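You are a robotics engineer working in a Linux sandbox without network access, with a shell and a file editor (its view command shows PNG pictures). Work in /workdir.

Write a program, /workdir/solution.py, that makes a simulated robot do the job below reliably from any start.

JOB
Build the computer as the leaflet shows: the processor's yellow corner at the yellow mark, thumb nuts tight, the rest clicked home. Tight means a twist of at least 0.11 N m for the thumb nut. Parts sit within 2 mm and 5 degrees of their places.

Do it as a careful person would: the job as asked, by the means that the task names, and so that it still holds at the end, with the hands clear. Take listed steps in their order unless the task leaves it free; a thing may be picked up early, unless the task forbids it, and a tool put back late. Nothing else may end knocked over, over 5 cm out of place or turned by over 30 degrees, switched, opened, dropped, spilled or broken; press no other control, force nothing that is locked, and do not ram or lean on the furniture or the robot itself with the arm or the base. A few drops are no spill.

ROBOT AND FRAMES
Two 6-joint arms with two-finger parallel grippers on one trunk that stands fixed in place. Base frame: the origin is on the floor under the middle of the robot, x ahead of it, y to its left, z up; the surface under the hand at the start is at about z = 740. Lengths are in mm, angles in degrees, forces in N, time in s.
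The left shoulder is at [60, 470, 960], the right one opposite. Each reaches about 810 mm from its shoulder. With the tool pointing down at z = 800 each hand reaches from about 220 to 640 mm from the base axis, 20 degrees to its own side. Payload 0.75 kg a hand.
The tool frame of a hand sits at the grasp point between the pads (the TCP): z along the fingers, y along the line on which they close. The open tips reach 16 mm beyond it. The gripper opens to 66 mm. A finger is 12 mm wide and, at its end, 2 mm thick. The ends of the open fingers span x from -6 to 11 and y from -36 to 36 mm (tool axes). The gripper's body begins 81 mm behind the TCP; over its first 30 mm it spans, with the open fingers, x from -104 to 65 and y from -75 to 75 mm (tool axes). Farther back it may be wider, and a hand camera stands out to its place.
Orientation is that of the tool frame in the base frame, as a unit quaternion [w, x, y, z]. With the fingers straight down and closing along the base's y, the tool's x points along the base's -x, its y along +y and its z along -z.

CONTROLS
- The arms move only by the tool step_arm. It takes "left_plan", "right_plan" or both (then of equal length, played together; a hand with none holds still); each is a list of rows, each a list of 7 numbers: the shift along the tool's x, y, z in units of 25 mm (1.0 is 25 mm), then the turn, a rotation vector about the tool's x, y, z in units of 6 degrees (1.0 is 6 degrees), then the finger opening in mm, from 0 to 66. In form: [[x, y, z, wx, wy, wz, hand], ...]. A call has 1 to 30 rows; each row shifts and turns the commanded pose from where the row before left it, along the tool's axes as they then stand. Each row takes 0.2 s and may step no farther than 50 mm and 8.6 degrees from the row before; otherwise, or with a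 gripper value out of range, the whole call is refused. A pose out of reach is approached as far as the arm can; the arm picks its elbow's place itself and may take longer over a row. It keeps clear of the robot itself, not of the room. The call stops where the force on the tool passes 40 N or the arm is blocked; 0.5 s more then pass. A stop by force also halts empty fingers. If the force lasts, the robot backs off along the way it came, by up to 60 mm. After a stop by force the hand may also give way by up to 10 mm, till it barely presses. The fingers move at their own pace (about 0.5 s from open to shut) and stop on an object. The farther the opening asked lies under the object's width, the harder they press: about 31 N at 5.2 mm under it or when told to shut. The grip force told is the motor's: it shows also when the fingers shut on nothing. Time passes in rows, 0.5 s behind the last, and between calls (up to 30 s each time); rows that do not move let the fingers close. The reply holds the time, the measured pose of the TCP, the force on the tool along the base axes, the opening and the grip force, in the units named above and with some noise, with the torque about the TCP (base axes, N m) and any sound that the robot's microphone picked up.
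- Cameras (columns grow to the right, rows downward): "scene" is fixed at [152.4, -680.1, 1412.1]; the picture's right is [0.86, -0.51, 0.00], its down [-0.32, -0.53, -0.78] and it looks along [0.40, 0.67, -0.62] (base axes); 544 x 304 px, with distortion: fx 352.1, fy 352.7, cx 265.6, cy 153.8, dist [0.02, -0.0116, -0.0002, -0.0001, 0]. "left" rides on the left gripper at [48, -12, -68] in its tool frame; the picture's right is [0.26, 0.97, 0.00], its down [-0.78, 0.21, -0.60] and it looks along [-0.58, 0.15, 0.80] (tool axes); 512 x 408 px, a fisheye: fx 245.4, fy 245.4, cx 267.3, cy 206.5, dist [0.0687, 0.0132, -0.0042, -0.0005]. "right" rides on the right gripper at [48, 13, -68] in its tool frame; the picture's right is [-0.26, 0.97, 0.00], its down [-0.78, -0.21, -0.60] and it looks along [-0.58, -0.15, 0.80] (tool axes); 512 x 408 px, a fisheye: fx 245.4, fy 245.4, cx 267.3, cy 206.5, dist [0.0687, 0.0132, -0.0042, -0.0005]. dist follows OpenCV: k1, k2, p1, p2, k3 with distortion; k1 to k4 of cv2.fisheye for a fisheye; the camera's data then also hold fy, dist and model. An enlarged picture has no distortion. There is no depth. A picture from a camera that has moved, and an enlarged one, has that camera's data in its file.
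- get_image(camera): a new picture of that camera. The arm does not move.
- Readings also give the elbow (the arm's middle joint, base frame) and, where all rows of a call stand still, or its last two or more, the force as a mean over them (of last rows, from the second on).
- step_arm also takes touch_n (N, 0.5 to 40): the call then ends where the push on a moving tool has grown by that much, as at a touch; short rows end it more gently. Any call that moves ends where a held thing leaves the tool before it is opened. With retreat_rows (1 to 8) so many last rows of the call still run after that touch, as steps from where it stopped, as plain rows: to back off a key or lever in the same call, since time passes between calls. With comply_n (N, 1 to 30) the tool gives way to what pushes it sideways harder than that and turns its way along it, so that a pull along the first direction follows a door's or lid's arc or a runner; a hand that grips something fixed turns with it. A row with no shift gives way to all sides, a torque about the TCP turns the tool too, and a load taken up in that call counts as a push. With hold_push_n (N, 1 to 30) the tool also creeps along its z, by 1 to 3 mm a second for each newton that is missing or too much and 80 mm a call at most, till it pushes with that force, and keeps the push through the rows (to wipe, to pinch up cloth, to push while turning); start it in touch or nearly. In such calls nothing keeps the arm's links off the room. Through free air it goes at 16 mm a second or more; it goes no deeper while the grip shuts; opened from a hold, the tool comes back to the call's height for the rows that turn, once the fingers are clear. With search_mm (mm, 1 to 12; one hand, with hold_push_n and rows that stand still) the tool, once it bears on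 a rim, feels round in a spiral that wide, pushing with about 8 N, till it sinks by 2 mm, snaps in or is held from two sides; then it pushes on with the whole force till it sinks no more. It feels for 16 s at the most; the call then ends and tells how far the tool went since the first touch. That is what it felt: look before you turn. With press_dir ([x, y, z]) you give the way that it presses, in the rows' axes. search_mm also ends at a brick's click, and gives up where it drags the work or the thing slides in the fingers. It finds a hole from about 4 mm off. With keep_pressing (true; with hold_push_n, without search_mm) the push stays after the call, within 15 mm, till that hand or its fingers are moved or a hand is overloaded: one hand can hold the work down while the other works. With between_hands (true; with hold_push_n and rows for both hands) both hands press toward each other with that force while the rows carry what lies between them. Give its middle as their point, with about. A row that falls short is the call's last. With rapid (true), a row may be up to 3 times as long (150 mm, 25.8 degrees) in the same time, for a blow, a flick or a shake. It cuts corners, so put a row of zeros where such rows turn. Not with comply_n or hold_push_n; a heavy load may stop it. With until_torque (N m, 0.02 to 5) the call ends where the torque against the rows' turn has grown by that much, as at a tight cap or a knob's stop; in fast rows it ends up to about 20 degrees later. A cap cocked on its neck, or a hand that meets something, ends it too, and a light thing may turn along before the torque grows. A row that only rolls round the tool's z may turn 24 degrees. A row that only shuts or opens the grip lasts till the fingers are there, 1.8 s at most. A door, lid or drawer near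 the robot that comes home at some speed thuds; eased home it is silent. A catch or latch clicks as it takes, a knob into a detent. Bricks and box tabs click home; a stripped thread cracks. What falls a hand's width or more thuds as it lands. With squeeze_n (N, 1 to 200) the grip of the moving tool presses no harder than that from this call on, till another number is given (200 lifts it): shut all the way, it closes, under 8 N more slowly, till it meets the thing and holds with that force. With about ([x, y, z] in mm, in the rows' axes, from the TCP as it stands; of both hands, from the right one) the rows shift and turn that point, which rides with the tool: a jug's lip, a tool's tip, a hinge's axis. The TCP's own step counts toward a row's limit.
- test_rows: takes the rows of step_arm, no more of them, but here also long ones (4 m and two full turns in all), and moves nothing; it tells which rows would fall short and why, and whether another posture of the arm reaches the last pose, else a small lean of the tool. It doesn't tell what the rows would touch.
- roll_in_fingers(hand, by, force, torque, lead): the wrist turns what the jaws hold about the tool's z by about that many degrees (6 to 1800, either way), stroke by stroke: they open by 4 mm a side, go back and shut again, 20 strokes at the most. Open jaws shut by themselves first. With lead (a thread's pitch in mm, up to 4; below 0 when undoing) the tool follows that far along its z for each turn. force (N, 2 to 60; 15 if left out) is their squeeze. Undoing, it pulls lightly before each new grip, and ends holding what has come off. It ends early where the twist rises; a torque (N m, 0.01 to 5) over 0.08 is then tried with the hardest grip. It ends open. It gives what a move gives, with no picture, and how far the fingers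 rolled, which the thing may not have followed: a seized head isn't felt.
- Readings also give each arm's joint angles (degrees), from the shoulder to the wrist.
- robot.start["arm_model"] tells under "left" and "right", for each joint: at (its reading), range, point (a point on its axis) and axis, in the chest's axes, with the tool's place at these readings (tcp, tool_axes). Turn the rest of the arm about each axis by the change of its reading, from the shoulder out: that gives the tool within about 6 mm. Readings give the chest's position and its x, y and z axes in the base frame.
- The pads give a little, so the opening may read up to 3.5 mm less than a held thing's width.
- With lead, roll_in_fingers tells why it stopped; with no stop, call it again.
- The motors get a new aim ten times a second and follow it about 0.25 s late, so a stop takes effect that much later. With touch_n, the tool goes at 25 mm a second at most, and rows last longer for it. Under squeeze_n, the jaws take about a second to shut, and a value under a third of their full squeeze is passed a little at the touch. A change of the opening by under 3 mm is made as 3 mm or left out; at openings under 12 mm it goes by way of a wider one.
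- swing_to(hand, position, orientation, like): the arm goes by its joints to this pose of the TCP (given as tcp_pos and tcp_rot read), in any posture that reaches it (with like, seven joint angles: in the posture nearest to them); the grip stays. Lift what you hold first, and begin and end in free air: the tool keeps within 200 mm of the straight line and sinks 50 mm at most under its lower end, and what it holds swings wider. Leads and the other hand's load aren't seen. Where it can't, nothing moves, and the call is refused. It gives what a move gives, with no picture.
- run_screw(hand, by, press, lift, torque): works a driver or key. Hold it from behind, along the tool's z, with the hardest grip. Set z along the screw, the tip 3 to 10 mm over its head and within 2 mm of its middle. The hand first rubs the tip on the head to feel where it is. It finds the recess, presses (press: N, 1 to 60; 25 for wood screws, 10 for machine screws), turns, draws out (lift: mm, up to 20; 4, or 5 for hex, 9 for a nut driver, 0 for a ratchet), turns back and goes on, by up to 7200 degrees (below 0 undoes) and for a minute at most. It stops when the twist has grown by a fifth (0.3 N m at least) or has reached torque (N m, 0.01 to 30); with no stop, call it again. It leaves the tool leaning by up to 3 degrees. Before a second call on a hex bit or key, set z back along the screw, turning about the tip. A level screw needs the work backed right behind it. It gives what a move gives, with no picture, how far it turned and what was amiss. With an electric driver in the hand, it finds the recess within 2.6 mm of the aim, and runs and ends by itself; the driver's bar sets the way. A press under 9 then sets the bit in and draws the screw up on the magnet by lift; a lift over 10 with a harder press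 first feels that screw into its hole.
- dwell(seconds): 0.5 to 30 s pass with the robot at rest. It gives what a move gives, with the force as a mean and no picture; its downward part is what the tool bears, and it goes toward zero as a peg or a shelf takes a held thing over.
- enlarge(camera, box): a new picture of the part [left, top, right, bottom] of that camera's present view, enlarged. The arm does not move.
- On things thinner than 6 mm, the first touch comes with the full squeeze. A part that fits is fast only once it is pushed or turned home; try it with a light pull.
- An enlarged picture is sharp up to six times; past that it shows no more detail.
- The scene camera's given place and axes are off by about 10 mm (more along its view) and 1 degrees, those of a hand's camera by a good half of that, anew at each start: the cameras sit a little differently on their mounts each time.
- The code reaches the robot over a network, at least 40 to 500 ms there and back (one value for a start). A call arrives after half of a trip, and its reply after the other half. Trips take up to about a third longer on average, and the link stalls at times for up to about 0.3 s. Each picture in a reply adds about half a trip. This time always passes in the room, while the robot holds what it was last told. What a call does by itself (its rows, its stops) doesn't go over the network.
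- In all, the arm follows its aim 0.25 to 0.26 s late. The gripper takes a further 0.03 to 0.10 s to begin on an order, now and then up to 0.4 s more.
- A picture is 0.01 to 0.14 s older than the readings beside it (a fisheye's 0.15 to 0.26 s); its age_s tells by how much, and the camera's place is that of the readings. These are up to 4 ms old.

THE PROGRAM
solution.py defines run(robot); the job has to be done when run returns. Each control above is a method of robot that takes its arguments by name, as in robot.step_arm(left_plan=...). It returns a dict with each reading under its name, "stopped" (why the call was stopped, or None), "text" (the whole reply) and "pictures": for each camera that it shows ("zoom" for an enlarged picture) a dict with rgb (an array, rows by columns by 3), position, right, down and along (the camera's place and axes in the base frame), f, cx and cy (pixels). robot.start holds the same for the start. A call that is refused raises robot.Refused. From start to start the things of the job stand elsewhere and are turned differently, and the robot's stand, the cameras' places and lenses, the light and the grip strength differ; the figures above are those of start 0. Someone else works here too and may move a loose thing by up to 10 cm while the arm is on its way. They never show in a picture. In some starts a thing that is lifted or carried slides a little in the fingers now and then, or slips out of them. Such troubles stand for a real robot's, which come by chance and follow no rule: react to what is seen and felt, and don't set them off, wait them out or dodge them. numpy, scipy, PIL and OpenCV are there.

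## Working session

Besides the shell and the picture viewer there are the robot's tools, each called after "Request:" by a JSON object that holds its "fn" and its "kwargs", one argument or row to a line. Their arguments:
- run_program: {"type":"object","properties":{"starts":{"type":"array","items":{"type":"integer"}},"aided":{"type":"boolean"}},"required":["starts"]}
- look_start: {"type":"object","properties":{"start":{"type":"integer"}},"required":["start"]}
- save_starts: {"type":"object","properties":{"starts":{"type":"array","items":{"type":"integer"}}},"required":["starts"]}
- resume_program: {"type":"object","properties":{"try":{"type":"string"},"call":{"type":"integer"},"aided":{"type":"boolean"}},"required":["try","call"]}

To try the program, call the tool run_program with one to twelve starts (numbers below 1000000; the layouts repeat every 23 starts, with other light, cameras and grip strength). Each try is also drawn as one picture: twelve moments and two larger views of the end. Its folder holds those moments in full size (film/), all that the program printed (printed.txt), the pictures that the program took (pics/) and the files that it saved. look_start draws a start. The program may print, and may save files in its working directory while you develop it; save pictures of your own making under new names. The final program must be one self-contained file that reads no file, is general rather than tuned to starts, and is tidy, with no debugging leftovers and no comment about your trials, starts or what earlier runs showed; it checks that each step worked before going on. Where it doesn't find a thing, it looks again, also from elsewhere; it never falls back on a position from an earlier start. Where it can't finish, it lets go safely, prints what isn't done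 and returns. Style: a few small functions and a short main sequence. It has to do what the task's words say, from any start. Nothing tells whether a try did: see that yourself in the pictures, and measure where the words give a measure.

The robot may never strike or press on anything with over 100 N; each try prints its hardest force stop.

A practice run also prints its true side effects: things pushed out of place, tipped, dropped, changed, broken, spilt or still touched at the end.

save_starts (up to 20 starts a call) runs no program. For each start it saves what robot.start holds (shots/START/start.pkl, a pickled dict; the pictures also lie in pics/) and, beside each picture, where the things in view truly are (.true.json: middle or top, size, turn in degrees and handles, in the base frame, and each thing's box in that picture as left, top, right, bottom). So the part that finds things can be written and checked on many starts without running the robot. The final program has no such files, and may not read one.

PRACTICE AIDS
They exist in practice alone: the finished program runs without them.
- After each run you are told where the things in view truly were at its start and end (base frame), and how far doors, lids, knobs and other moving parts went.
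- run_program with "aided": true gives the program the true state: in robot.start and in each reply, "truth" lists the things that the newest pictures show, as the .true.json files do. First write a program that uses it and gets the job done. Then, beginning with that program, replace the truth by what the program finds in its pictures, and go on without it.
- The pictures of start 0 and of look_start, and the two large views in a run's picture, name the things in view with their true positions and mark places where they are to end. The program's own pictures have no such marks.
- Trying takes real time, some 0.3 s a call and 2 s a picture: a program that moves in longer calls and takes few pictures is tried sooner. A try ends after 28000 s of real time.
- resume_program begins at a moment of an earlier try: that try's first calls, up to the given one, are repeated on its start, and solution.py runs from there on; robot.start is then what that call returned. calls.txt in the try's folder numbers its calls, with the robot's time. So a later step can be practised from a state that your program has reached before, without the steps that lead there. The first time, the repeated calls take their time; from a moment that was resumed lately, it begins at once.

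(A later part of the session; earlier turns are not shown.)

View /workdir/v/a.png

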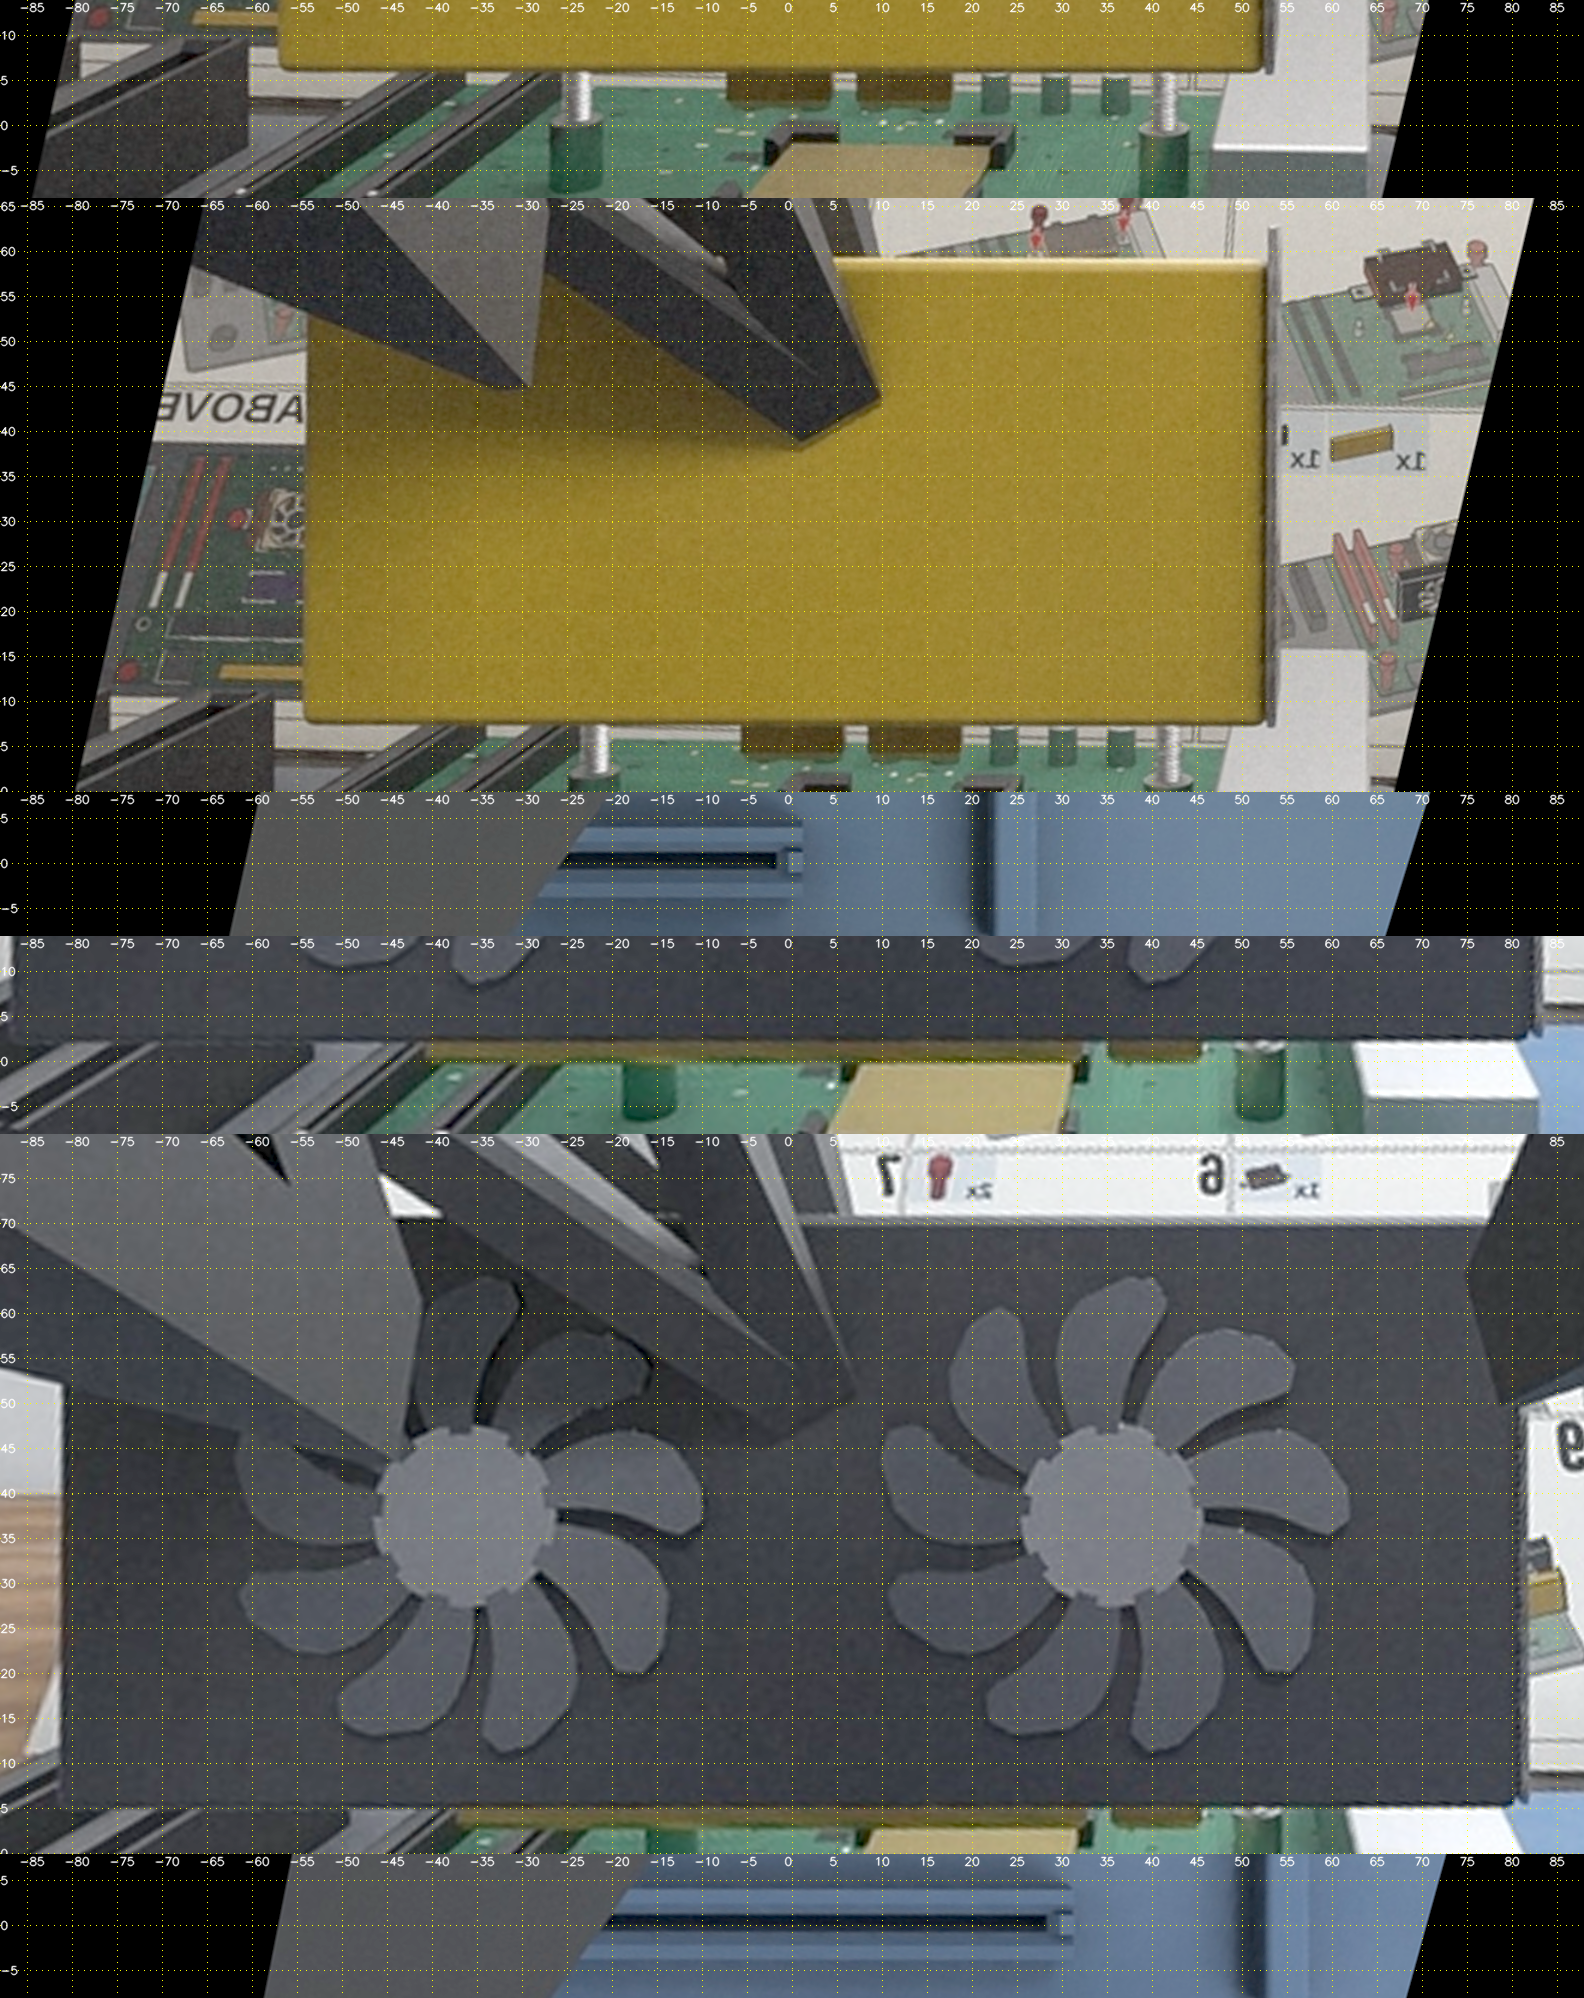

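```bash
cd /workdir/dev; wc -l src/*; cat src/a_geom.py src/b_vision.py
```

```text
  199 src/a_geom.py
  208 src/b_vision.py
  153 src/c_kit.py
   65 src/d_kin.py
  257 src/e_arm.py
  140 src/f_scene.py
  150 src/g_plan.py
   89 src/h_skills.py
   48 src/i_screw.py
 1309 total
from itertools import product

import cv2
import numpy as np
from scipy.spatial import ConvexHull
from scipy.spatial.transform import Rotation


# ---------------------------------------------------------------- geometry

X, Y, Z = np.eye(3)


def unit(v):
    v = np.asarray(v, float)
    return v / np.maximum(np.linalg.norm(v, axis=-1, keepdims=True), 1e-9)


def rot(v):
    """Rotation matrix of a rotation vector in degrees."""
    return Rotation.from_rotvec(np.radians(v)).as_matrix()


def rotvec(R):
    return np.degrees(Rotation.from_matrix(R[:3, :3]).as_rotvec())


def frame(p=(0, 0, 0), R=None):
    T = np.eye(4)
    T[:3, 3] = p
    if R is not None:
        T[:3, :3] = R
    return T


def inv(T):
    return frame(-T[:3, :3].T @ T[:3, 3], T[:3, :3].T)


def apply(T, points):
    return np.asarray(points, float) @ T[:3, :3].T + T[:3, 3]


def twist(d):
    """Pose from a shift (mm) and a rotation vector (degrees)."""
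    return frame(d[:3], rot(d[3:]))


def untwist(T):
    return np.r_[T[:3, 3], rotvec(T)]


def turned(T, v, about):
    """T turned by the rotation vector v (world axes) about a world point."""
    return frame(about, rot(v)) @ frame(-np.asarray(about, float)) @ T


def shifted(T, v):
    return frame(v) @ T


def angle(a, b):
    return np.degrees(np.arccos(np.clip(unit(a) @ unit(b), -1, 1)))


def heading(v):
    return np.degrees(np.arctan2(v[1], v[0]))


def wrap(a):
    return (a + 180) % 360 - 180


# ---------------------------------------------------------------- solid models

class Solid:
    """A convex solid with a colour; `side` is the colour of its upright faces."""

    def __init__(self, points, colour, side=None, weight=1.0):
        self.points = np.asarray(points, float)
        self.colour, self.weight = colour, weight
        self.side = colour if side is None else side
        hull = ConvexHull(self.points)
        self.planes, face = np.unique(hull.equations.round(4) + 0.0, axis=0, return_inverse=True)
        face = face.ravel()
        self.edges = [(*np.delete(tri, k), face[i], face[j])
                      for i, tri in enumerate(hull.simplices)
                      for k, j in enumerate(hull.neighbors[i]) if j > i and face[i] != face[j]]


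def prism(outline, z0, z1, colour, **more):
    return Solid([(x, y, z) for x, y in outline for z in (z0, z1)], colour, **more)


def box(x0, x1, y0, y1, z0, z1, colour, **more):
    return prism([(x0, y0), (x1, y0), (x1, y1), (x0, y1)], z0, z1, colour, **more)


def block(x, y, dx, dy, z0, z1, colour, **more):
    return box(x - dx / 2, x + dx / 2, y - dy / 2, y + dy / 2, z0, z1, colour, **more)


def disc(x, y, r, z0, z1, colour, sides=16, turn=0, **more):
    a = np.radians(turn + np.arange(sides) * 360 / sides)
    r = r * (1.012 if sides == 16 else 1)
    return prism(np.c_[x + r * np.cos(a), y + r * np.sin(a)], z0, z1, colour, **more)


class Shape:
    """Solids joined to one rigid model, with sample points along their edges."""

    def __init__(self, solids, spacing=1.0):
        self.solids = solids
        count = max(len(s.planes) for s in solids)
        self.planes = np.array([s.planes[np.arange(count) % len(s.planes)] for s in solids], np.float32)
        self.low = np.array([s.points.min(0) for s in solids])
        self.high = np.array([s.points.max(0) for s in solids])
        self.centres = (self.low + self.high) / 2
        self.radii = np.linalg.norm(self.high - self.low, axis=1) / 2
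        self.colours = np.array([[s.side, s.colour] for s in solids], float)
        rows = []
        for k, s in enumerate(solids):
            for a, b, f, g in s.edges if s.weight else ():
                a, b = s.points[a], s.points[b]
                length = np.linalg.norm(b - a)
                if length > 0.4:
                    n = max(1, int(length / max(spacing, length / 150)))
                    rest = np.r_[(b - a) / length, s.planes[f, :3], s.planes[g, :3], length / n, s.weight, k]
                    rows.append(np.c_[a + np.outer((np.arange(n) + 0.5) / n, b - a), np.tile(rest, (n, 1))])
        self.samples = np.vstack(rows) if rows else np.zeros((0, 15))
        self.middle = (self.low.min(0) + self.high.max(0)) / 2
        self.radius = np.linalg.norm(self.high.max(0) - self.middle)

    def cast(self, origin, rays):
        """Depth, solid and face normal of the first hit of each ray that hits."""
        to = self.centres - origin
        ray, solid = np.nonzero((rays @ to.T) > np.sqrt(np.maximum((to ** 2).sum(1) - self.radii ** 2, 0))
                                - 1e9 * ((to ** 2).sum(1) < self.radii ** 2))
        step = 1 / np.where(np.abs(rays) < 1e-9, 1e-9, rays)[ray]
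        t0, t1 = (self.low[solid] - origin) * step, (self.high[solid] - origin) * step
        near = np.minimum(t0, t1).max(1) <= np.maximum(t0, t1).min(1)
        ray, solid = ray[near], solid[near]
        height = (self.planes[..., :3] @ origin + self.planes[..., 3])[solid]
        slope = np.einsum('nfk,nk->nf', self.planes[solid, :, :3], rays[ray].astype(np.float32))
        t = -height / np.where(np.abs(slope) < 1e-9, 1e-9, slope)
        entry = np.where(slope <= -1e-9, t, -np.inf)
        depth, face = entry.max(1, initial=-np.inf), entry.argmax(1) if len(ray) else ray
        hit = (depth <= np.where(slope > -1e-9, t, np.inf).min(1, initial=np.inf)) & (depth > 0)
        order = np.flatnonzero(hit)[np.argsort(-depth[hit])]
        return ray[order], depth[order], solid[order], self.planes[solid[order], face[order], :3]

    def skin(self, spacing):
        """Points spread over the surface, corners included."""
        points = []
        for s in self.solids:
            for corners in s.points[ConvexHull(s.points).simplices]:
                n = int(np.linalg.norm(corners - corners[[1, 2, 0]], axis=1).max() / spacing * 1.5) + 1
                points += [np.array([i, j, n - i - j]) @ corners / n for i in range(n + 1) for j in range(n + 1 - i)]
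        points = np.array(points)
        points = points[np.unique((points / spacing).round(), axis=0, return_index=True)[1]]
        return np.vstack([points] + [s.points for s in self.solids if len(s.points) <= 8])

    def distance(self, points, within=30):
        """Roughly how far each point lies outside the shape."""
        found = np.full(len(points), float(within))
        close = np.flatnonzero(((points > self.low.min(0) - within) & (points < self.high.max(0) + within)).all(1))
        outside = np.maximum(np.maximum(self.low - points[close, None], points[close, None] - self.high), 0)
        boxed = np.linalg.norm(outside, axis=2)
        point, solid = np.nonzero(boxed < within)
        planes = self.planes[solid]
        faced = (np.einsum('nfk,nk->nf', planes[..., :3], points[close[point]]) + planes[..., 3]).max(1, initial=-99)
        np.minimum.at(found, close[point], np.where(faced > 0, np.maximum(faced, boxed[point, solid]), faced))
        return found


class Body:
    """A shape at a pose in the world."""

    def __init__(self, shape, pose):
        self.shape, self.pose = shape, pose

    def distance(self, points):
        return self.shape.distance(apply(inv(self.pose), points))


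def cast(bodies, origin, rays):
    """Depth, body index, normal and shaded colour of what each ray meets first."""
    n = len(rays)
    depth, index, normal, colour = np.full(n, np.inf), np.full(n, -1), np.zeros((n, 3)), np.full((n, 3), np.nan)
    for k, body in enumerate(bodies):
        back = inv(body.pose)
        ray, t, solid, face = body.shape.cast(apply(back, origin), rays @ back[:3, :3].T)
        first = t < depth[ray]
        ray, solid, face = ray[first], solid[first], face[first]
        depth[ray], index[ray], normal[ray] = t[first], k, face @ body.pose[:3, :3].T
        colour[ray] = body.shape.colours[solid, (face[:, 2] > 0.7).astype(int)]
    return depth, index, normal, colour * (0.65 + 0.35 * np.clip(normal[:, 2:], -0.5, 1))


# ---------------------------------------------------------------- pictures and model fitting

def tone(rgb):
    """Colours on a scale on which shade and colour cast are mere offsets."""
    return np.log(np.asarray(rgb, np.float32) + 18)


class Shot:
    """A picture and the pose of the camera that took it."""

    def __init__(self, picture, pose):
        self.rgb, self.pose = picture['rgb'], pose
        self.size = np.array(self.rgb.shape[1::-1])
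        self.f = np.array([picture['f'], picture.get('fy', picture['f'])])
        self.c = np.array([picture['cx'], picture['cy']]) - 0.5
        self.model = picture.get('model')
        self.k = picture.get('dist')
        self.slopes = {}

    def bend(self, a):
        """Distorted radius in focal lengths at an angle from the axis."""
        if self.model == 'fisheye':
            return a * (1 + sum(k * a ** (2 * i + 2) for i, k in enumerate(self.k)))
        r = np.tan(np.minimum(a, 1.4))
        return r * (1 + self.k[0] * r ** 2 + self.k[1] * np.minimum(r, 1.2) ** 4) if self.model else r

    def project(self, points):
        q = apply(inv(self.pose), points)
        r = np.maximum(np.hypot(q[..., 0], q[..., 1]), 1e-9)
        a = np.minimum(np.arctan2(r, q[..., 2]), 1.6)
        return q[..., :2] * (self.bend(a) / r)[..., None] * self.f + self.c

    def rays(self, pixels):
        q = (pixels - self.c) / self.f
        r = np.maximum(np.linalg.norm(q, axis=-1), 1e-9)
        table = np.linspace(0, 1.4, 1500)
        a = np.interp(r, self.bend(table), table)
        return np.concatenate([q * (np.sin(a) / r)[..., None], np.cos(a)[..., None]], -1) @ self.pose[:3, :3].T

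    def inside(self, pixels, margin=4):
        ok = ((pixels > margin) & (pixels < self.size - 1 - margin)).all(-1)
        if self.model == 'fisheye':
            ok &= np.linalg.norm(pixels - self.c, axis=-1) < 1.1 * self.f[0] - margin
        return ok

    def slope(self, blur):
        """Colour gradients along x and y, scaled to the height of a step."""
        if blur not in self.slopes:
            smooth = cv2.GaussianBlur(tone(self.rgb), (0, 0), blur)
            gain = 2.5 * np.hypot(blur, 1) / 8
            self.slopes[blur] = np.dstack([cv2.Sobel(smooth, -1, 1, 0, scale=gain),
                                           cv2.Sobel(smooth, -1, 0, 1, scale=gain)])
        return self.slopes[blur]


def lookup(image, pixels):
    flat = pixels.reshape(len(pixels), -1, 2).astype(np.float32)
    parts = [cv2.remap(image[..., i:i + 3], flat, None, cv2.INTER_LINEAR) for i in range(0, image.shape[2], 3)]
    return np.concatenate(parts, -1).reshape(*pixels.shape[:-1], -1)


class Edges:
    """The edges of some bodies that a shot should show, with the colour step across each."""

    def __init__(self, shot, bodies, others, gap=5.0):
        self.shot = shot
        eye = shot.pose[:3, 3]
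        found = [self.facing(body, gap) for body in bodies]
        points, tangents, weight = (np.concatenate(part) for part in zip(*found))
        pixels = shot.project(points)
        along = unit(shot.project(points + 0.1 * tangents) - pixels)
        across = along[:, ::-1] * [-1, 1]
        n, distance = len(points), np.linalg.norm(points - eye, axis=1)
        sides = [shot.rays(pixels + side * across) for side in (1.2, -1.2)]
        depth, index, normal, colour = cast(bodies + others, eye, np.vstack([unit(points - eye), *sides]))
        ok = (depth[:n] > distance - 0.4) & (np.minimum(depth[n:2 * n], depth[2 * n:]) > distance * 0.96 - 2)
        tones = tone(np.nan_to_num(colour[n:], nan=120))
        step = tones[:n] - tones[n:]
        size = np.linalg.norm(step, axis=1)
        known = (index[n:2 * n] >= 0) & (index[2 * n:] >= 0)
        crease = (normal[n:2 * n] * normal[2 * n:]).sum(1) < 0.8
        signed = size > np.where(known, 0.4, 1.2)
        ok &= signed | ((crease | (size > 0.15)) & (np.maximum(tones[:n], tones[n:]).max(1) > 4.0))
        self.points, self.pixels, self.across = points[ok], pixels[ok], across[ok]
        self.step, self.signed = unit(step)[ok].astype(np.float32), signed[ok]
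        self.weight = (weight * np.where(signed, np.minimum(size, 1), 0.3))[ok]

    def facing(self, body, gap):
        """Samples of one body that face the camera, thinned to a gap in pixels."""
        shot, rows = self.shot, body.shape.samples
        view = apply(inv(body.pose), shot.pose[:3, 3]) - rows[:, :3]
        front = [(view * rows[:, k:k + 3]).sum(1) > 0 for k in (6, 9)]
        sharp = (rows[:, 6:9] * rows[:, 9:12]).sum(1) < 0.8
        rows = rows[(front[0] != front[1]) | (front[0] & sharp)]
        points, tangents = apply(body.pose, rows[:, :3]), rows[:, 3:6] @ body.pose[:3, :3].T
        pixels = shot.project(points)
        length = np.linalg.norm(shot.project(points + tangents * rows[:, 12:13]) - pixels, axis=1)
        total = np.cumsum(np.minimum(length, gap) * shot.inside(pixels)) // gap
        keep = np.diff(total, prepend=0) > 0
        return points[keep], tangents[keep], rows[keep, 13]

    def motion(self, base):
        """Pixel motion of the samples per unit of each of the six pose changes in the base frame."""
        local = apply(inv(base), self.points)
        moves = [self.shot.project(apply(base @ twist(0.05 * d), local)) for d in np.eye(6)]
        return (np.stack(moves, -1) - self.pixels[..., None]) / 0.05

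    def response(self, pixels, blur, some=slice(None)):
        """How well the picture at these pixels (samples by trials) looks like each edge, from 0 to 1."""
        g = lookup(self.shot.slope(blur), pixels)
        across, step = self.across[some, None].astype(np.float32), self.step[some, None]
        normal = g[..., :3] * across[..., :1] + g[..., 3:] * across[..., 1:]
        skew = np.linalg.norm(g[..., :3] * across[..., 1:] - g[..., 3:] * across[..., :1], axis=-1)
        size = np.linalg.norm(normal, axis=-1)
        match = (normal * step).sum(-1)
        match = np.where(self.signed[some, None], match - 0.4 * np.sqrt(np.maximum(size ** 2 - match ** 2, 0)), size)
        match = np.maximum(match - 0.7 * skew, 0)
        return match / (match + 0.25)

    def measure(self, reach, blur):
        """Offset to the best edge nearby along each sample's normal, and its strength."""
        offsets = np.arange(-reach, reach + 0.1, 0.5)
        score = self.response(self.pixels[:, None] + offsets[:, None] * self.across[:, None], blur)
        peak = (score[:, 1:-1] >= score[:, :-2]) & (score[:, 1:-1] > score[:, 2:])
        best = (score[:, 1:-1] * peak * np.exp(-0.7 * (offsets[1:-1] / reach) ** 2)).argmax(1)
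        rows = np.arange(len(best))
        a, b, c = (score[rows, best + k] for k in range(3))
        exact = offsets[best + 1] + 0.25 * np.clip((c - a) / np.maximum(2 * b - a - c, 1e-6), -1, 1)
        return exact, b * peak[rows, best] * (b > 0.15)


class Fit:
    """The rigid move that lays some bodies onto their edges in the shots.

    `spread` gives the expected error (mm and degrees) along and about the axes of `base`:
    six numbers, or the square root of a covariance matrix.
    """

    def __init__(self, shots, bodies, others, base, spread, search=True):
        self.shots, self.bodies, self.others = shots, bodies, others
        self.base, self.spread = base, np.diag(spread) if np.ndim(spread) == 1 else spread
        self.change, self.score, self.count = np.zeros(6), 0.0, 0
        self.doubt = self.spread @ self.spread.T
        if search:
            self.search()
        for reach, blur in ((5, 1.3), (3, 0.9)):
            self.refine(reach, blur)

    @property
    def move(self):
        return self.base @ twist(self.change) @ inv(self.base)

    @property
    def good(self):
        return self.score > 0.4 and self.count > 12

    def edges(self, gap):
        bodies = [Body(b.shape, self.move @ b.pose) for b in self.bodies]
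        found = [Edges(shot, bodies, self.others, gap) for shot in self.shots]
        return [e for e in found if len(e.points) > 3]

    def search(self, trials=500):
        """Annealed random search through the expected error, from blurred to sharp."""
        rng = np.random.default_rng(0)
        sets = []
        for e in self.edges(5):
            some = rng.permutation(len(e.points))[:400 // len(self.shots)]
            sets.append((e, some, e.motion(self.base)[some] @ self.spread))
        if not sets:
            return
        motion = np.concatenate([m for _, _, m in sets])
        metric = np.einsum('nij,nik->jk', motion, motion) / len(motion)
        wide = np.sqrt(np.trace(metric))
        pool, blurs = np.zeros((1, 6)), [b for b in (9, 6, 6, 4, 4, 2.5, 2.5, 1.3) if b < max(0.5 * wide, 3)]
        for k, blur in enumerate(blurs):
            scatter = np.linalg.cholesky(np.linalg.inv(np.eye(6) + (k > 0) * metric / blur ** 2))
            count = trials * (1 if k else 4)
            pool = np.vstack([pool, pool[rng.integers(len(pool), size=count)] + rng.normal(size=(count, 6)) @ scatter.T])
            score = sum(e.weight[some] @ e.response(e.pixels[some, None] + np.einsum('nij,tj->nti', m, pool), blur, some)
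                        for e, some, m in sets) / sum(e.weight[some].sum() for e, some, _ in sets)
            pool = pool[np.argsort(0.002 * (pool ** 2).sum(1) - score)[:24 if k < 3 else 8]]
        self.change = self.spread @ pool[0]

    def refine(self, reach, blur):
        """Robust least squares on the distances to the nearest matching edges."""
        found = self.edges(4)
        if not found:
            self.score, self.count = 0.0, 0
            return
        base = self.base @ twist(self.change)
        J = np.vstack([np.einsum('ni,nij->nj', e.across, e.motion(base)) for e in found])
        offset, strength = (np.concatenate(part) for part in zip(*(e.measure(reach, blur) for e in found)))
        weight = np.concatenate([e.weight for e in found])
        prior, d = np.linalg.inv(self.spread @ self.spread.T), np.zeros(6)
        for scale in np.geomspace(0.6 * reach, 0.25 * reach, 6):
            w = weight * strength / (1 + ((offset - J @ d) / scale) ** 2) ** 2
            information = J.T @ (J * w[:, None]) + prior
            d = np.linalg.solve(information, J.T @ (w * offset) - prior @ self.change)
        self.change = untwist(twist(self.change) @ twist(d))
        good = (np.abs(offset - J @ d) < 1.3) & (strength > 0)
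        self.score, self.count = (weight * good).sum() / weight.sum(), int(good.sum())
        self.doubt = np.linalg.inv(information)


def hue(rgb):
    """Colour without its brightness."""
    t = tone(rgb)
    return t - t.mean(-1, keepdims=True)
```

```bash
cd /workdir/dev; cat src/c_kit.py src/d_kin.py
```

```text
# ---------------------------------------------------------------- the kit
# The world frame is the kit's: its origin is the middle of the mat's top, its axes are the base's.

BLUE, WOOD, GREY, BLACK, GREEN = (70, 105, 155), (165, 120, 80), (115, 115, 125), (24, 24, 26), (50, 115, 78)
WHITE, GOLD, DARK, RED, TEAL = (225, 225, 225), (215, 180, 80), (72, 70, 76), (175, 30, 30), (25, 135, 140)
YELLOW, COPPER, PURPLE, CREAM = (220, 175, 45), (150, 75, 35), (80, 40, 140), (215, 195, 160)
STEEL, LIME, SLATE = (190, 190, 200), (60, 160, 60), (50, 65, 90)
QUARTERS = ((1, 1), (-1, 1), (-1, -1), (1, -1))
BOARD_HOLES = ((-90, -90), (90, 90), (-50, -90), (-30, 90))


def rounded(x, y, dx, dy, r, z0, z1, colour, **more):
    a = np.radians([0, 30, 60, 90])
    return prism([(x + sx * (dx / 2 - r + r * c), y + sy * (dy / 2 - r + r * s))
                  for sx, sy in QUARTERS for c, s in zip(np.cos(a), np.sin(a))], z0, z1, colour, **more)


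def guides(x, y, dx, dy, lx, ly, wall, z0, z1):
    """Four corner brackets round a seat."""
    walls = []
    for sx, sy in QUARTERS:
        px, py = x + sx * dx / 2, y + sy * dy / 2
        walls += [box(px, px + sx * wall, py - sy * ly, py + sy * wall, z0, z1, BLACK, weight=0.5),
                  box(px - sx * lx, px, py, py + sy * wall, z0, z1, BLACK, weight=0.5)]
    return walls


BENCH = Shape([
    box(-215, 400, -800, 800, -40, -8, WOOD, weight=0),
    block(0, 0, 355.5, 831.2, -8, 0, BLUE, side=WOOD, weight=0.5),
    *[box(-180, 180, s * 418.3, s * 432, -8, 12.7, WOOD, weight=0.2) for s in (1, -1)],
    *[block(110, y, 78, 15, 0, 17, SLATE, weight=0) for y in (-300, -360)],
    *[block(90, y, 137, 7, 0, 7.9, SLATE, weight=0) for y in (-195, -240)]])
PLATE = Shape([
    rounded(45, 0, 220, 300, 7.7, 0, 9.6, GREY, side=DARK),
    *[disc(45 + x, 40 + y, 5.45, 9.6, 18, (235, 210, 120), sides=6, side=(130, 100, 35)) for x, y in BOARD_HOLES],
    *[disc(45 + x, 40 + y, 2.35, 18, 28.3, STEEL, weight=0.5) for x, y in BOARD_HOLES[:2]],
    *[disc(45 + x, 40 + y, 2.2, 18, 24, GREY, weight=0) for x, y in BOARD_HOLES[2:]],
    disc(-30, -110, 13.9, 9.6, 28, DARK, side=BLACK), disc(-30, -110, 9.5, 28, 28.1, (8, 8, 8)),
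    *[block(95, y, 78.6, 15.6, 9.6, 32, BLACK) for y in (-92, -126)]])
LEAFLET = Shape([box(195, 400, -300, 300, -8, 300, WHITE, weight=0)])

BOARD = Shape([
    block(0, 0, 200, 200, 0, 2, GREEN),
    block(42, 12, 38.3, 38.3, 2, 3.8, GOLD), *guides(42, 12, 38.5, 38.5, 8.3, 8.3, 1.4, 2, 6.2),
    block(-16, 25, 20.3, 70, 2, 4, DARK), *guides(-16, 25, 20.3, 70.4, 1, 26.2, 3.2, 2, 4.1),
    prism([(10.8, 31.4), (10.8, 43.3), (22.7, 43.3)], 2, 2.1, YELLOW),
    block(-84, -50, 27.7, 29.2, 2, 6.3, GREY),
    block(-88, 46.5, 8, 31.8, 2, 8.8, WHITE), block(-52, 16, 8, 92.8, 2, 8.8, WHITE),
    *[block(31, y, 136.5, 6.5, 2, 8, BLACK, weight=0.3) for y in (-65, -87)],
    box(-14.8, 75, 76.2, 100, 2, 29.2, STEEL, side=(35, 70, 50)),
    *[disc(42, y, 4.5, 2, 13.8, WHITE, side=(20, 60, 35), weight=0.5) for y in (-40, 64)],
    *[disc(42, y, 2, 13.8, 25, STEEL, weight=0) for y in (-40, 64)],
    *[disc(88, 12 * k - 22, 3.1, 2, 9.6, WHITE, side=(20, 60, 35)) for k in range(7)],
    *[disc(x, y, r, 2, z, colour) for x, y in BOARD_HOLES for r, z, colour in ((5.7, 2.1, WHITE), (2.85, 2.2, BLACK))]])
PROCESSOR = Shape([block(0, 0, 38, 38, 0, 1.3, GREEN), block(0, 0, 33.8, 33.8, 1.3, 4, (165, 165, 160)),
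                   prism([(-16.5, 16.5), (-16.5, 3.5), (-3.5, 16.5)], 4, 4.1, (240, 215, 80))])
COOLER = Shape([block(0, 0, 36, 36, 0, 9.4, COPPER, weight=0), block(0, 0, 52.2, 78.4, 9.4, 31.8, COPPER, weight=0.6),
                block(0, 0, 18, 119.8, 6.5, 8.5, STEEL), *[disc(0, y, 3.05, 8.5, 8.6, BLACK) for y in (52, -52)],
                *guides(0, 0, 51.3, 51.3, 9.6, 9.6, 1.6, 31.8, 36)])
FAN = Shape([rounded(0, 0, 50.1, 50.1, 3, 0, 15.2, CREAM, side=(130, 115, 90)), disc(0, 0, 22.9, 15.2, 15.3, (45, 42, 38))])
SINK = Shape([block(0, 0, 22, 72, 0, 3, (45, 25, 95), weight=0.5), block(0, 0, 20.3, 72, 3, 13.5, PURPLE, side=(40, 20, 90))])
NUT = Shape([disc(0, 0, 5.3, 0, 29, RED, side=(130, 15, 15)), disc(0, 0, 8.8, 29, 41.8, (110, 15, 15), side=(130, 15, 15)),
             disc(0, 0, 8.1, 41.8, 43, RED, side=(130, 15, 15))])
MEMORY = Shape([block(0, 0, 132.6, 7.3, 6.1, 35.9, RED), box(-66.3, -34.5, -3.65, 3.65, 35.9, 36, WHITE),
                block(0, 0, 131, 1.4, 0, 6.1, GOLD, weight=0)])
GRAPHICS = Shape([block(0, 0, 16, 162, 5, 70.2, DARK, side=(45, 47, 55)), block(0, 0, 1.6, 88, 0, 5, GOLD, weight=0)])
SOUND = Shape([block(0, 0, 11.8, 107.4, 7.3, 56.7, YELLOW), block(0, 0, 1.6, 26, 0, 7.3, GOLD, weight=0)])
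DRIVE = Shape([block(0, 0, 69.6, 6.9, 0, 100, TEAL)])
BUTTON = Shape([disc(0, 0, 9, 0, 17, SLATE, weight=0.3), disc(0, 0, 11.95, 17, 23.5, LIME, side=(40, 115, 45)),
                disc(0, 0, 8, 23.5, 25.5, LIME, weight=0)])

FINGER = [Solid([(x, y, 15) for x in (-2.2, 7.8) for y in (0, 1.4)]
                + [(x, y, -39) for x in (-20.4, 19.3) for y in (4.8, 22.9)], BLACK),
          Solid([(x, y, z) for z, xs, ys in ((-39, (-20.4, 19.3), (4.8, 22.9)), (-52, (-25, 29), (6, 28)),
                                             (-81, (-22, 22), (8, 28))) for x in xs for y in ys], BLACK, weight=0)]
FINGERS = Shape(FINGER), Shape([Solid(s.points * [1, -1, 1], BLACK, weight=s.weight) for s in FINGER])
PALM = Shape([box(-22, 22, -75, 75, -108, -81, BLACK, weight=0), box(-30, 30, -32, 32, -215, -108, BLACK, weight=0),
              box(-104, -30, -23, 23, -140, -96, BLACK, weight=0)])


PINCH = np.array([2.8, 0, 10])


class Grasp:
    """A way to hold a part: the tool's pose in the part's frame, the width held, and how much to shun it."""

    def __init__(self, pose, width, cost, skew=0):
        self.pose, self.width, self.cost, self.skew = pose, width, cost, skew


def pinches(point, axis, width, way=-Z, tilts=range(-60, 61, 5), skews=(0,), cost=0.0):
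    """Grasps that close along `axis` and reach as deep as `point` along `way`, tilted about that axis and skewed."""
    found = []
    for tilt in tilts:
        along = rot(np.multiply(axis, tilt)) @ way
        middle = point - 5 * way * (np.cos(np.radians(tilt)) + abs(np.sin(np.radians(tilt))))
        for across in (axis, -axis):
            for skew in skews:
                R = rot(way * skew) @ np.array([np.cross(across, along), across, along]).T
                found.append(Grasp(frame(middle - R @ PINCH, R), width, cost + abs(tilt) / 60 + abs(skew) / 5, skew))
    return found


def slid(point, along, offsets, price, *how, **more):
    """The same pinches at several offsets along a line, at a price for each mm."""
    return [g for d in offsets for g in pinches(np.array(point) + d * along, *how, cost=price * abs(d), **more)]


def round_pinches(z, width, **more):
    return [g for turn in range(0, 180, 15) for g in pinches(z * Z, rot(Z * turn) @ Y, width, **more)]


class Kind:
    """A kind of part: its shape, where the kit keeps it, how it can be held, and the turns that leave it alike."""

    def __init__(self, name, shape, homes, grasps, turns=(0,), weight=0.3):
        self.name, self.shape, self.homes, self.grasps, self.turns = name, shape, homes, grasps, turns
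        self.weight = weight
        self.skin = shape.skin(max(5, shape.radius / 8))


SKEWS = (0, -6, 6, -12, 12, -18, 18, -24, 24)
ANY_TURN = range(0, 360, 15)
KINDS = {kind.name: kind for kind in (
    Kind('plate', PLATE, [(0, 0, 0)], []),
    Kind('motherboard', BOARD, [(50, 290, 12)], slid((12, 88.1, 8), X, (0, -10), 0.02, Y, 23.8), weight=2.5),
    Kind('processor', PROCESSOR, [(-115, 210, 10)],
         [g for a, b in ((X, Y), (Y, X)) for g in slid((0, 0, -0.7), a, (0, -4, 4), 0.1, b, 38, skews=SKEWS)]),
    Kind('cooler', COOLER, [(-115, 330, 0)], slid((0, 0, 18), Y, (0, -10, 10, -20, 20), 0.05, X, 52.2, skews=SKEWS), (0, 180)),
    Kind('thumb nut', NUT, [(-120, y, 0) for y in (135, 83, 31, -21)], round_pinches(30.5, 17.5), ANY_TURN),
    Kind('fan', FAN, [(-120, -90, 0)],
         [g for a, b in ((X, Y), (Y, X)) for g in slid((0, 0, 4), a, (0, -7, 7), 0.05, b, 50, skews=SKEWS)], (0, 90, 180, 270)),
    Kind('heat sink', SINK, [(-135, -185, 0)], slid((0, 0, 4), Y, (0, -12, 12, -24, 24), 0.03, X, 20.3), (0, 180)),
    Kind('memory stick', MEMORY, [(90, -195, 2), (90, -240, 2)], slid((0, 0, 18), X, range(-45, 46, 15), 0.03, Y, 7.3)),
    Kind('sound card', SOUND, [(-85, -320.7, 2)], slid((0, 0, 36), Y, range(-30, 31, 15), 0.03, X, 11.8)),
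    Kind('graphics card', GRAPHICS, [(-20, -317.6, 2)], slid((0, 0, 48), Y, range(-45, 46, 15), 0.03, X, 16)),
    Kind('power button', BUTTON, [(-140, -290, 0)], round_pinches(18, 24), ANY_TURN),
    Kind('drive', DRIVE, [(110, -300, 0), (110, -360, 0)], slid((0, 0, 78), X, (0, -15, 15), 0.03, Y, 6.9)))}


class Part(Body):
    """A part; `seen` tells that its place is roughly known, `sure` that it can serve as a landmark."""

    def __init__(self, kind, home):
        super().__init__(kind.shape, frame(home))
        self.kind, self.seen, self.sure, self.fitted = kind, True, True, kind.name == 'plate'

    @property
    def middle(self):
        return apply(self.pose, self.shape.middle)


# ---------------------------------------------------------------- arm kinematics

SHOULDER = {'left': np.array([60.0, 470, 960]), 'right': np.array([60.0, -470, 960])}
SIGNS = {'left': np.array([-1, 1, 1, -1, 1, -1]), 'right': np.ones(6)}
AXES = (Z, Y, Y, Z, Y, Z)
LINKS = np.array([(0, 0, 0), (60, 0, 300), (0, 0, 300), (0, 0, 0), (0, 0, 0), (0, 0, 199.7)])
LOWEST, HIGHEST = np.array([-170, -100, 22, -165, -100, -170]), np.array([170, 69, 170, 165, 120, 170])


def chain(side, q):
    """The frame of each joint, and last that of the tool."""
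    frames = [frame(SHOULDER[side])]
    for turn, axis, link in zip(q, AXES, LINKS):
        R = rot(axis * turn)
        frames.append(frames[-1] @ frame(R @ link, R))
    return frames


def forward(side, q):
    return chain(side, q)[-1]


def jacobian(side, q):
    """Shift (mm) and turn (degrees) of the tool per degree of each joint."""
    *joints, tool = chain(side, q)
    axes = np.array([T[:3, :3] @ axis for T, axis in zip(joints, AXES)])
    arms = tool[:3, 3] - np.array([T[:3, 3] for T in joints])
    return np.hstack([np.radians(np.cross(axes, arms)), axes]).T


def stretch(side, T):
    """How far the wrist is from the shoulder; the arm is straight at 606 mm."""
    return np.linalg.norm(T[:3, 3] - LINKS[5, 2] * T[:3, 2] - SHOULDER[side])


def inverse(side, T, near=None):
    """Joint angles for a tool pose: with the wrist bent down, or else closest to `near`."""
    w = T[:3, 3] - LINKS[5, 2] * T[:3, 2] - SHOULDER[side]
    upper, fore, crank = np.hypot(60, 300), 300, heading((300, 60))
    bend = np.arccos(np.clip((w @ w - upper ** 2 - fore ** 2) / (2 * upper * fore), -1, 0.99))
    lift = heading((w[2], np.hypot(w[0], w[1]))) - heading((upper + fore * np.cos(bend), fore * np.sin(bend)))
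    q = [heading(w), lift - crank, np.degrees(bend) + crank]
    M = (rot(Z * q[0]) @ rot(Y * (q[1] + q[2]))).T @ T[:3, :3]
    roll, pitch, spin = heading(M[:2, 2]), angle(M[:, 2], Z), heading((-M[2, 0], M[2, 1]))
    options = [np.array([*q, roll, pitch, spin]), np.array([*q, roll + 180, -pitch, spin + 180])]
    if near is None:
        return options[0]
    return min((near + wrap(option - near) for option in options), key=lambda option: np.abs(option - near).sum())


def gap(A, B):
    """Shift and turn, along the base axes, that lead from pose B to pose A."""
    return np.r_[A[:3, 3] - B[:3, 3], rotvec(A[:3, :3] @ B[:3, :3].T)]


def between(A, B, share):
    d = gap(B, A) * share
    return frame(A[:3, 3] + d[:3], rot(d[3:]) @ A[:3, :3])


def aimed(azimuth, tilt, roll=0):
    """Tool orientation whose fingers lean by `tilt` from straight down toward `azimuth`."""
    return rot(Z * azimuth) @ rot(Y * (180 - tilt)) @ rot(Z * roll)
```

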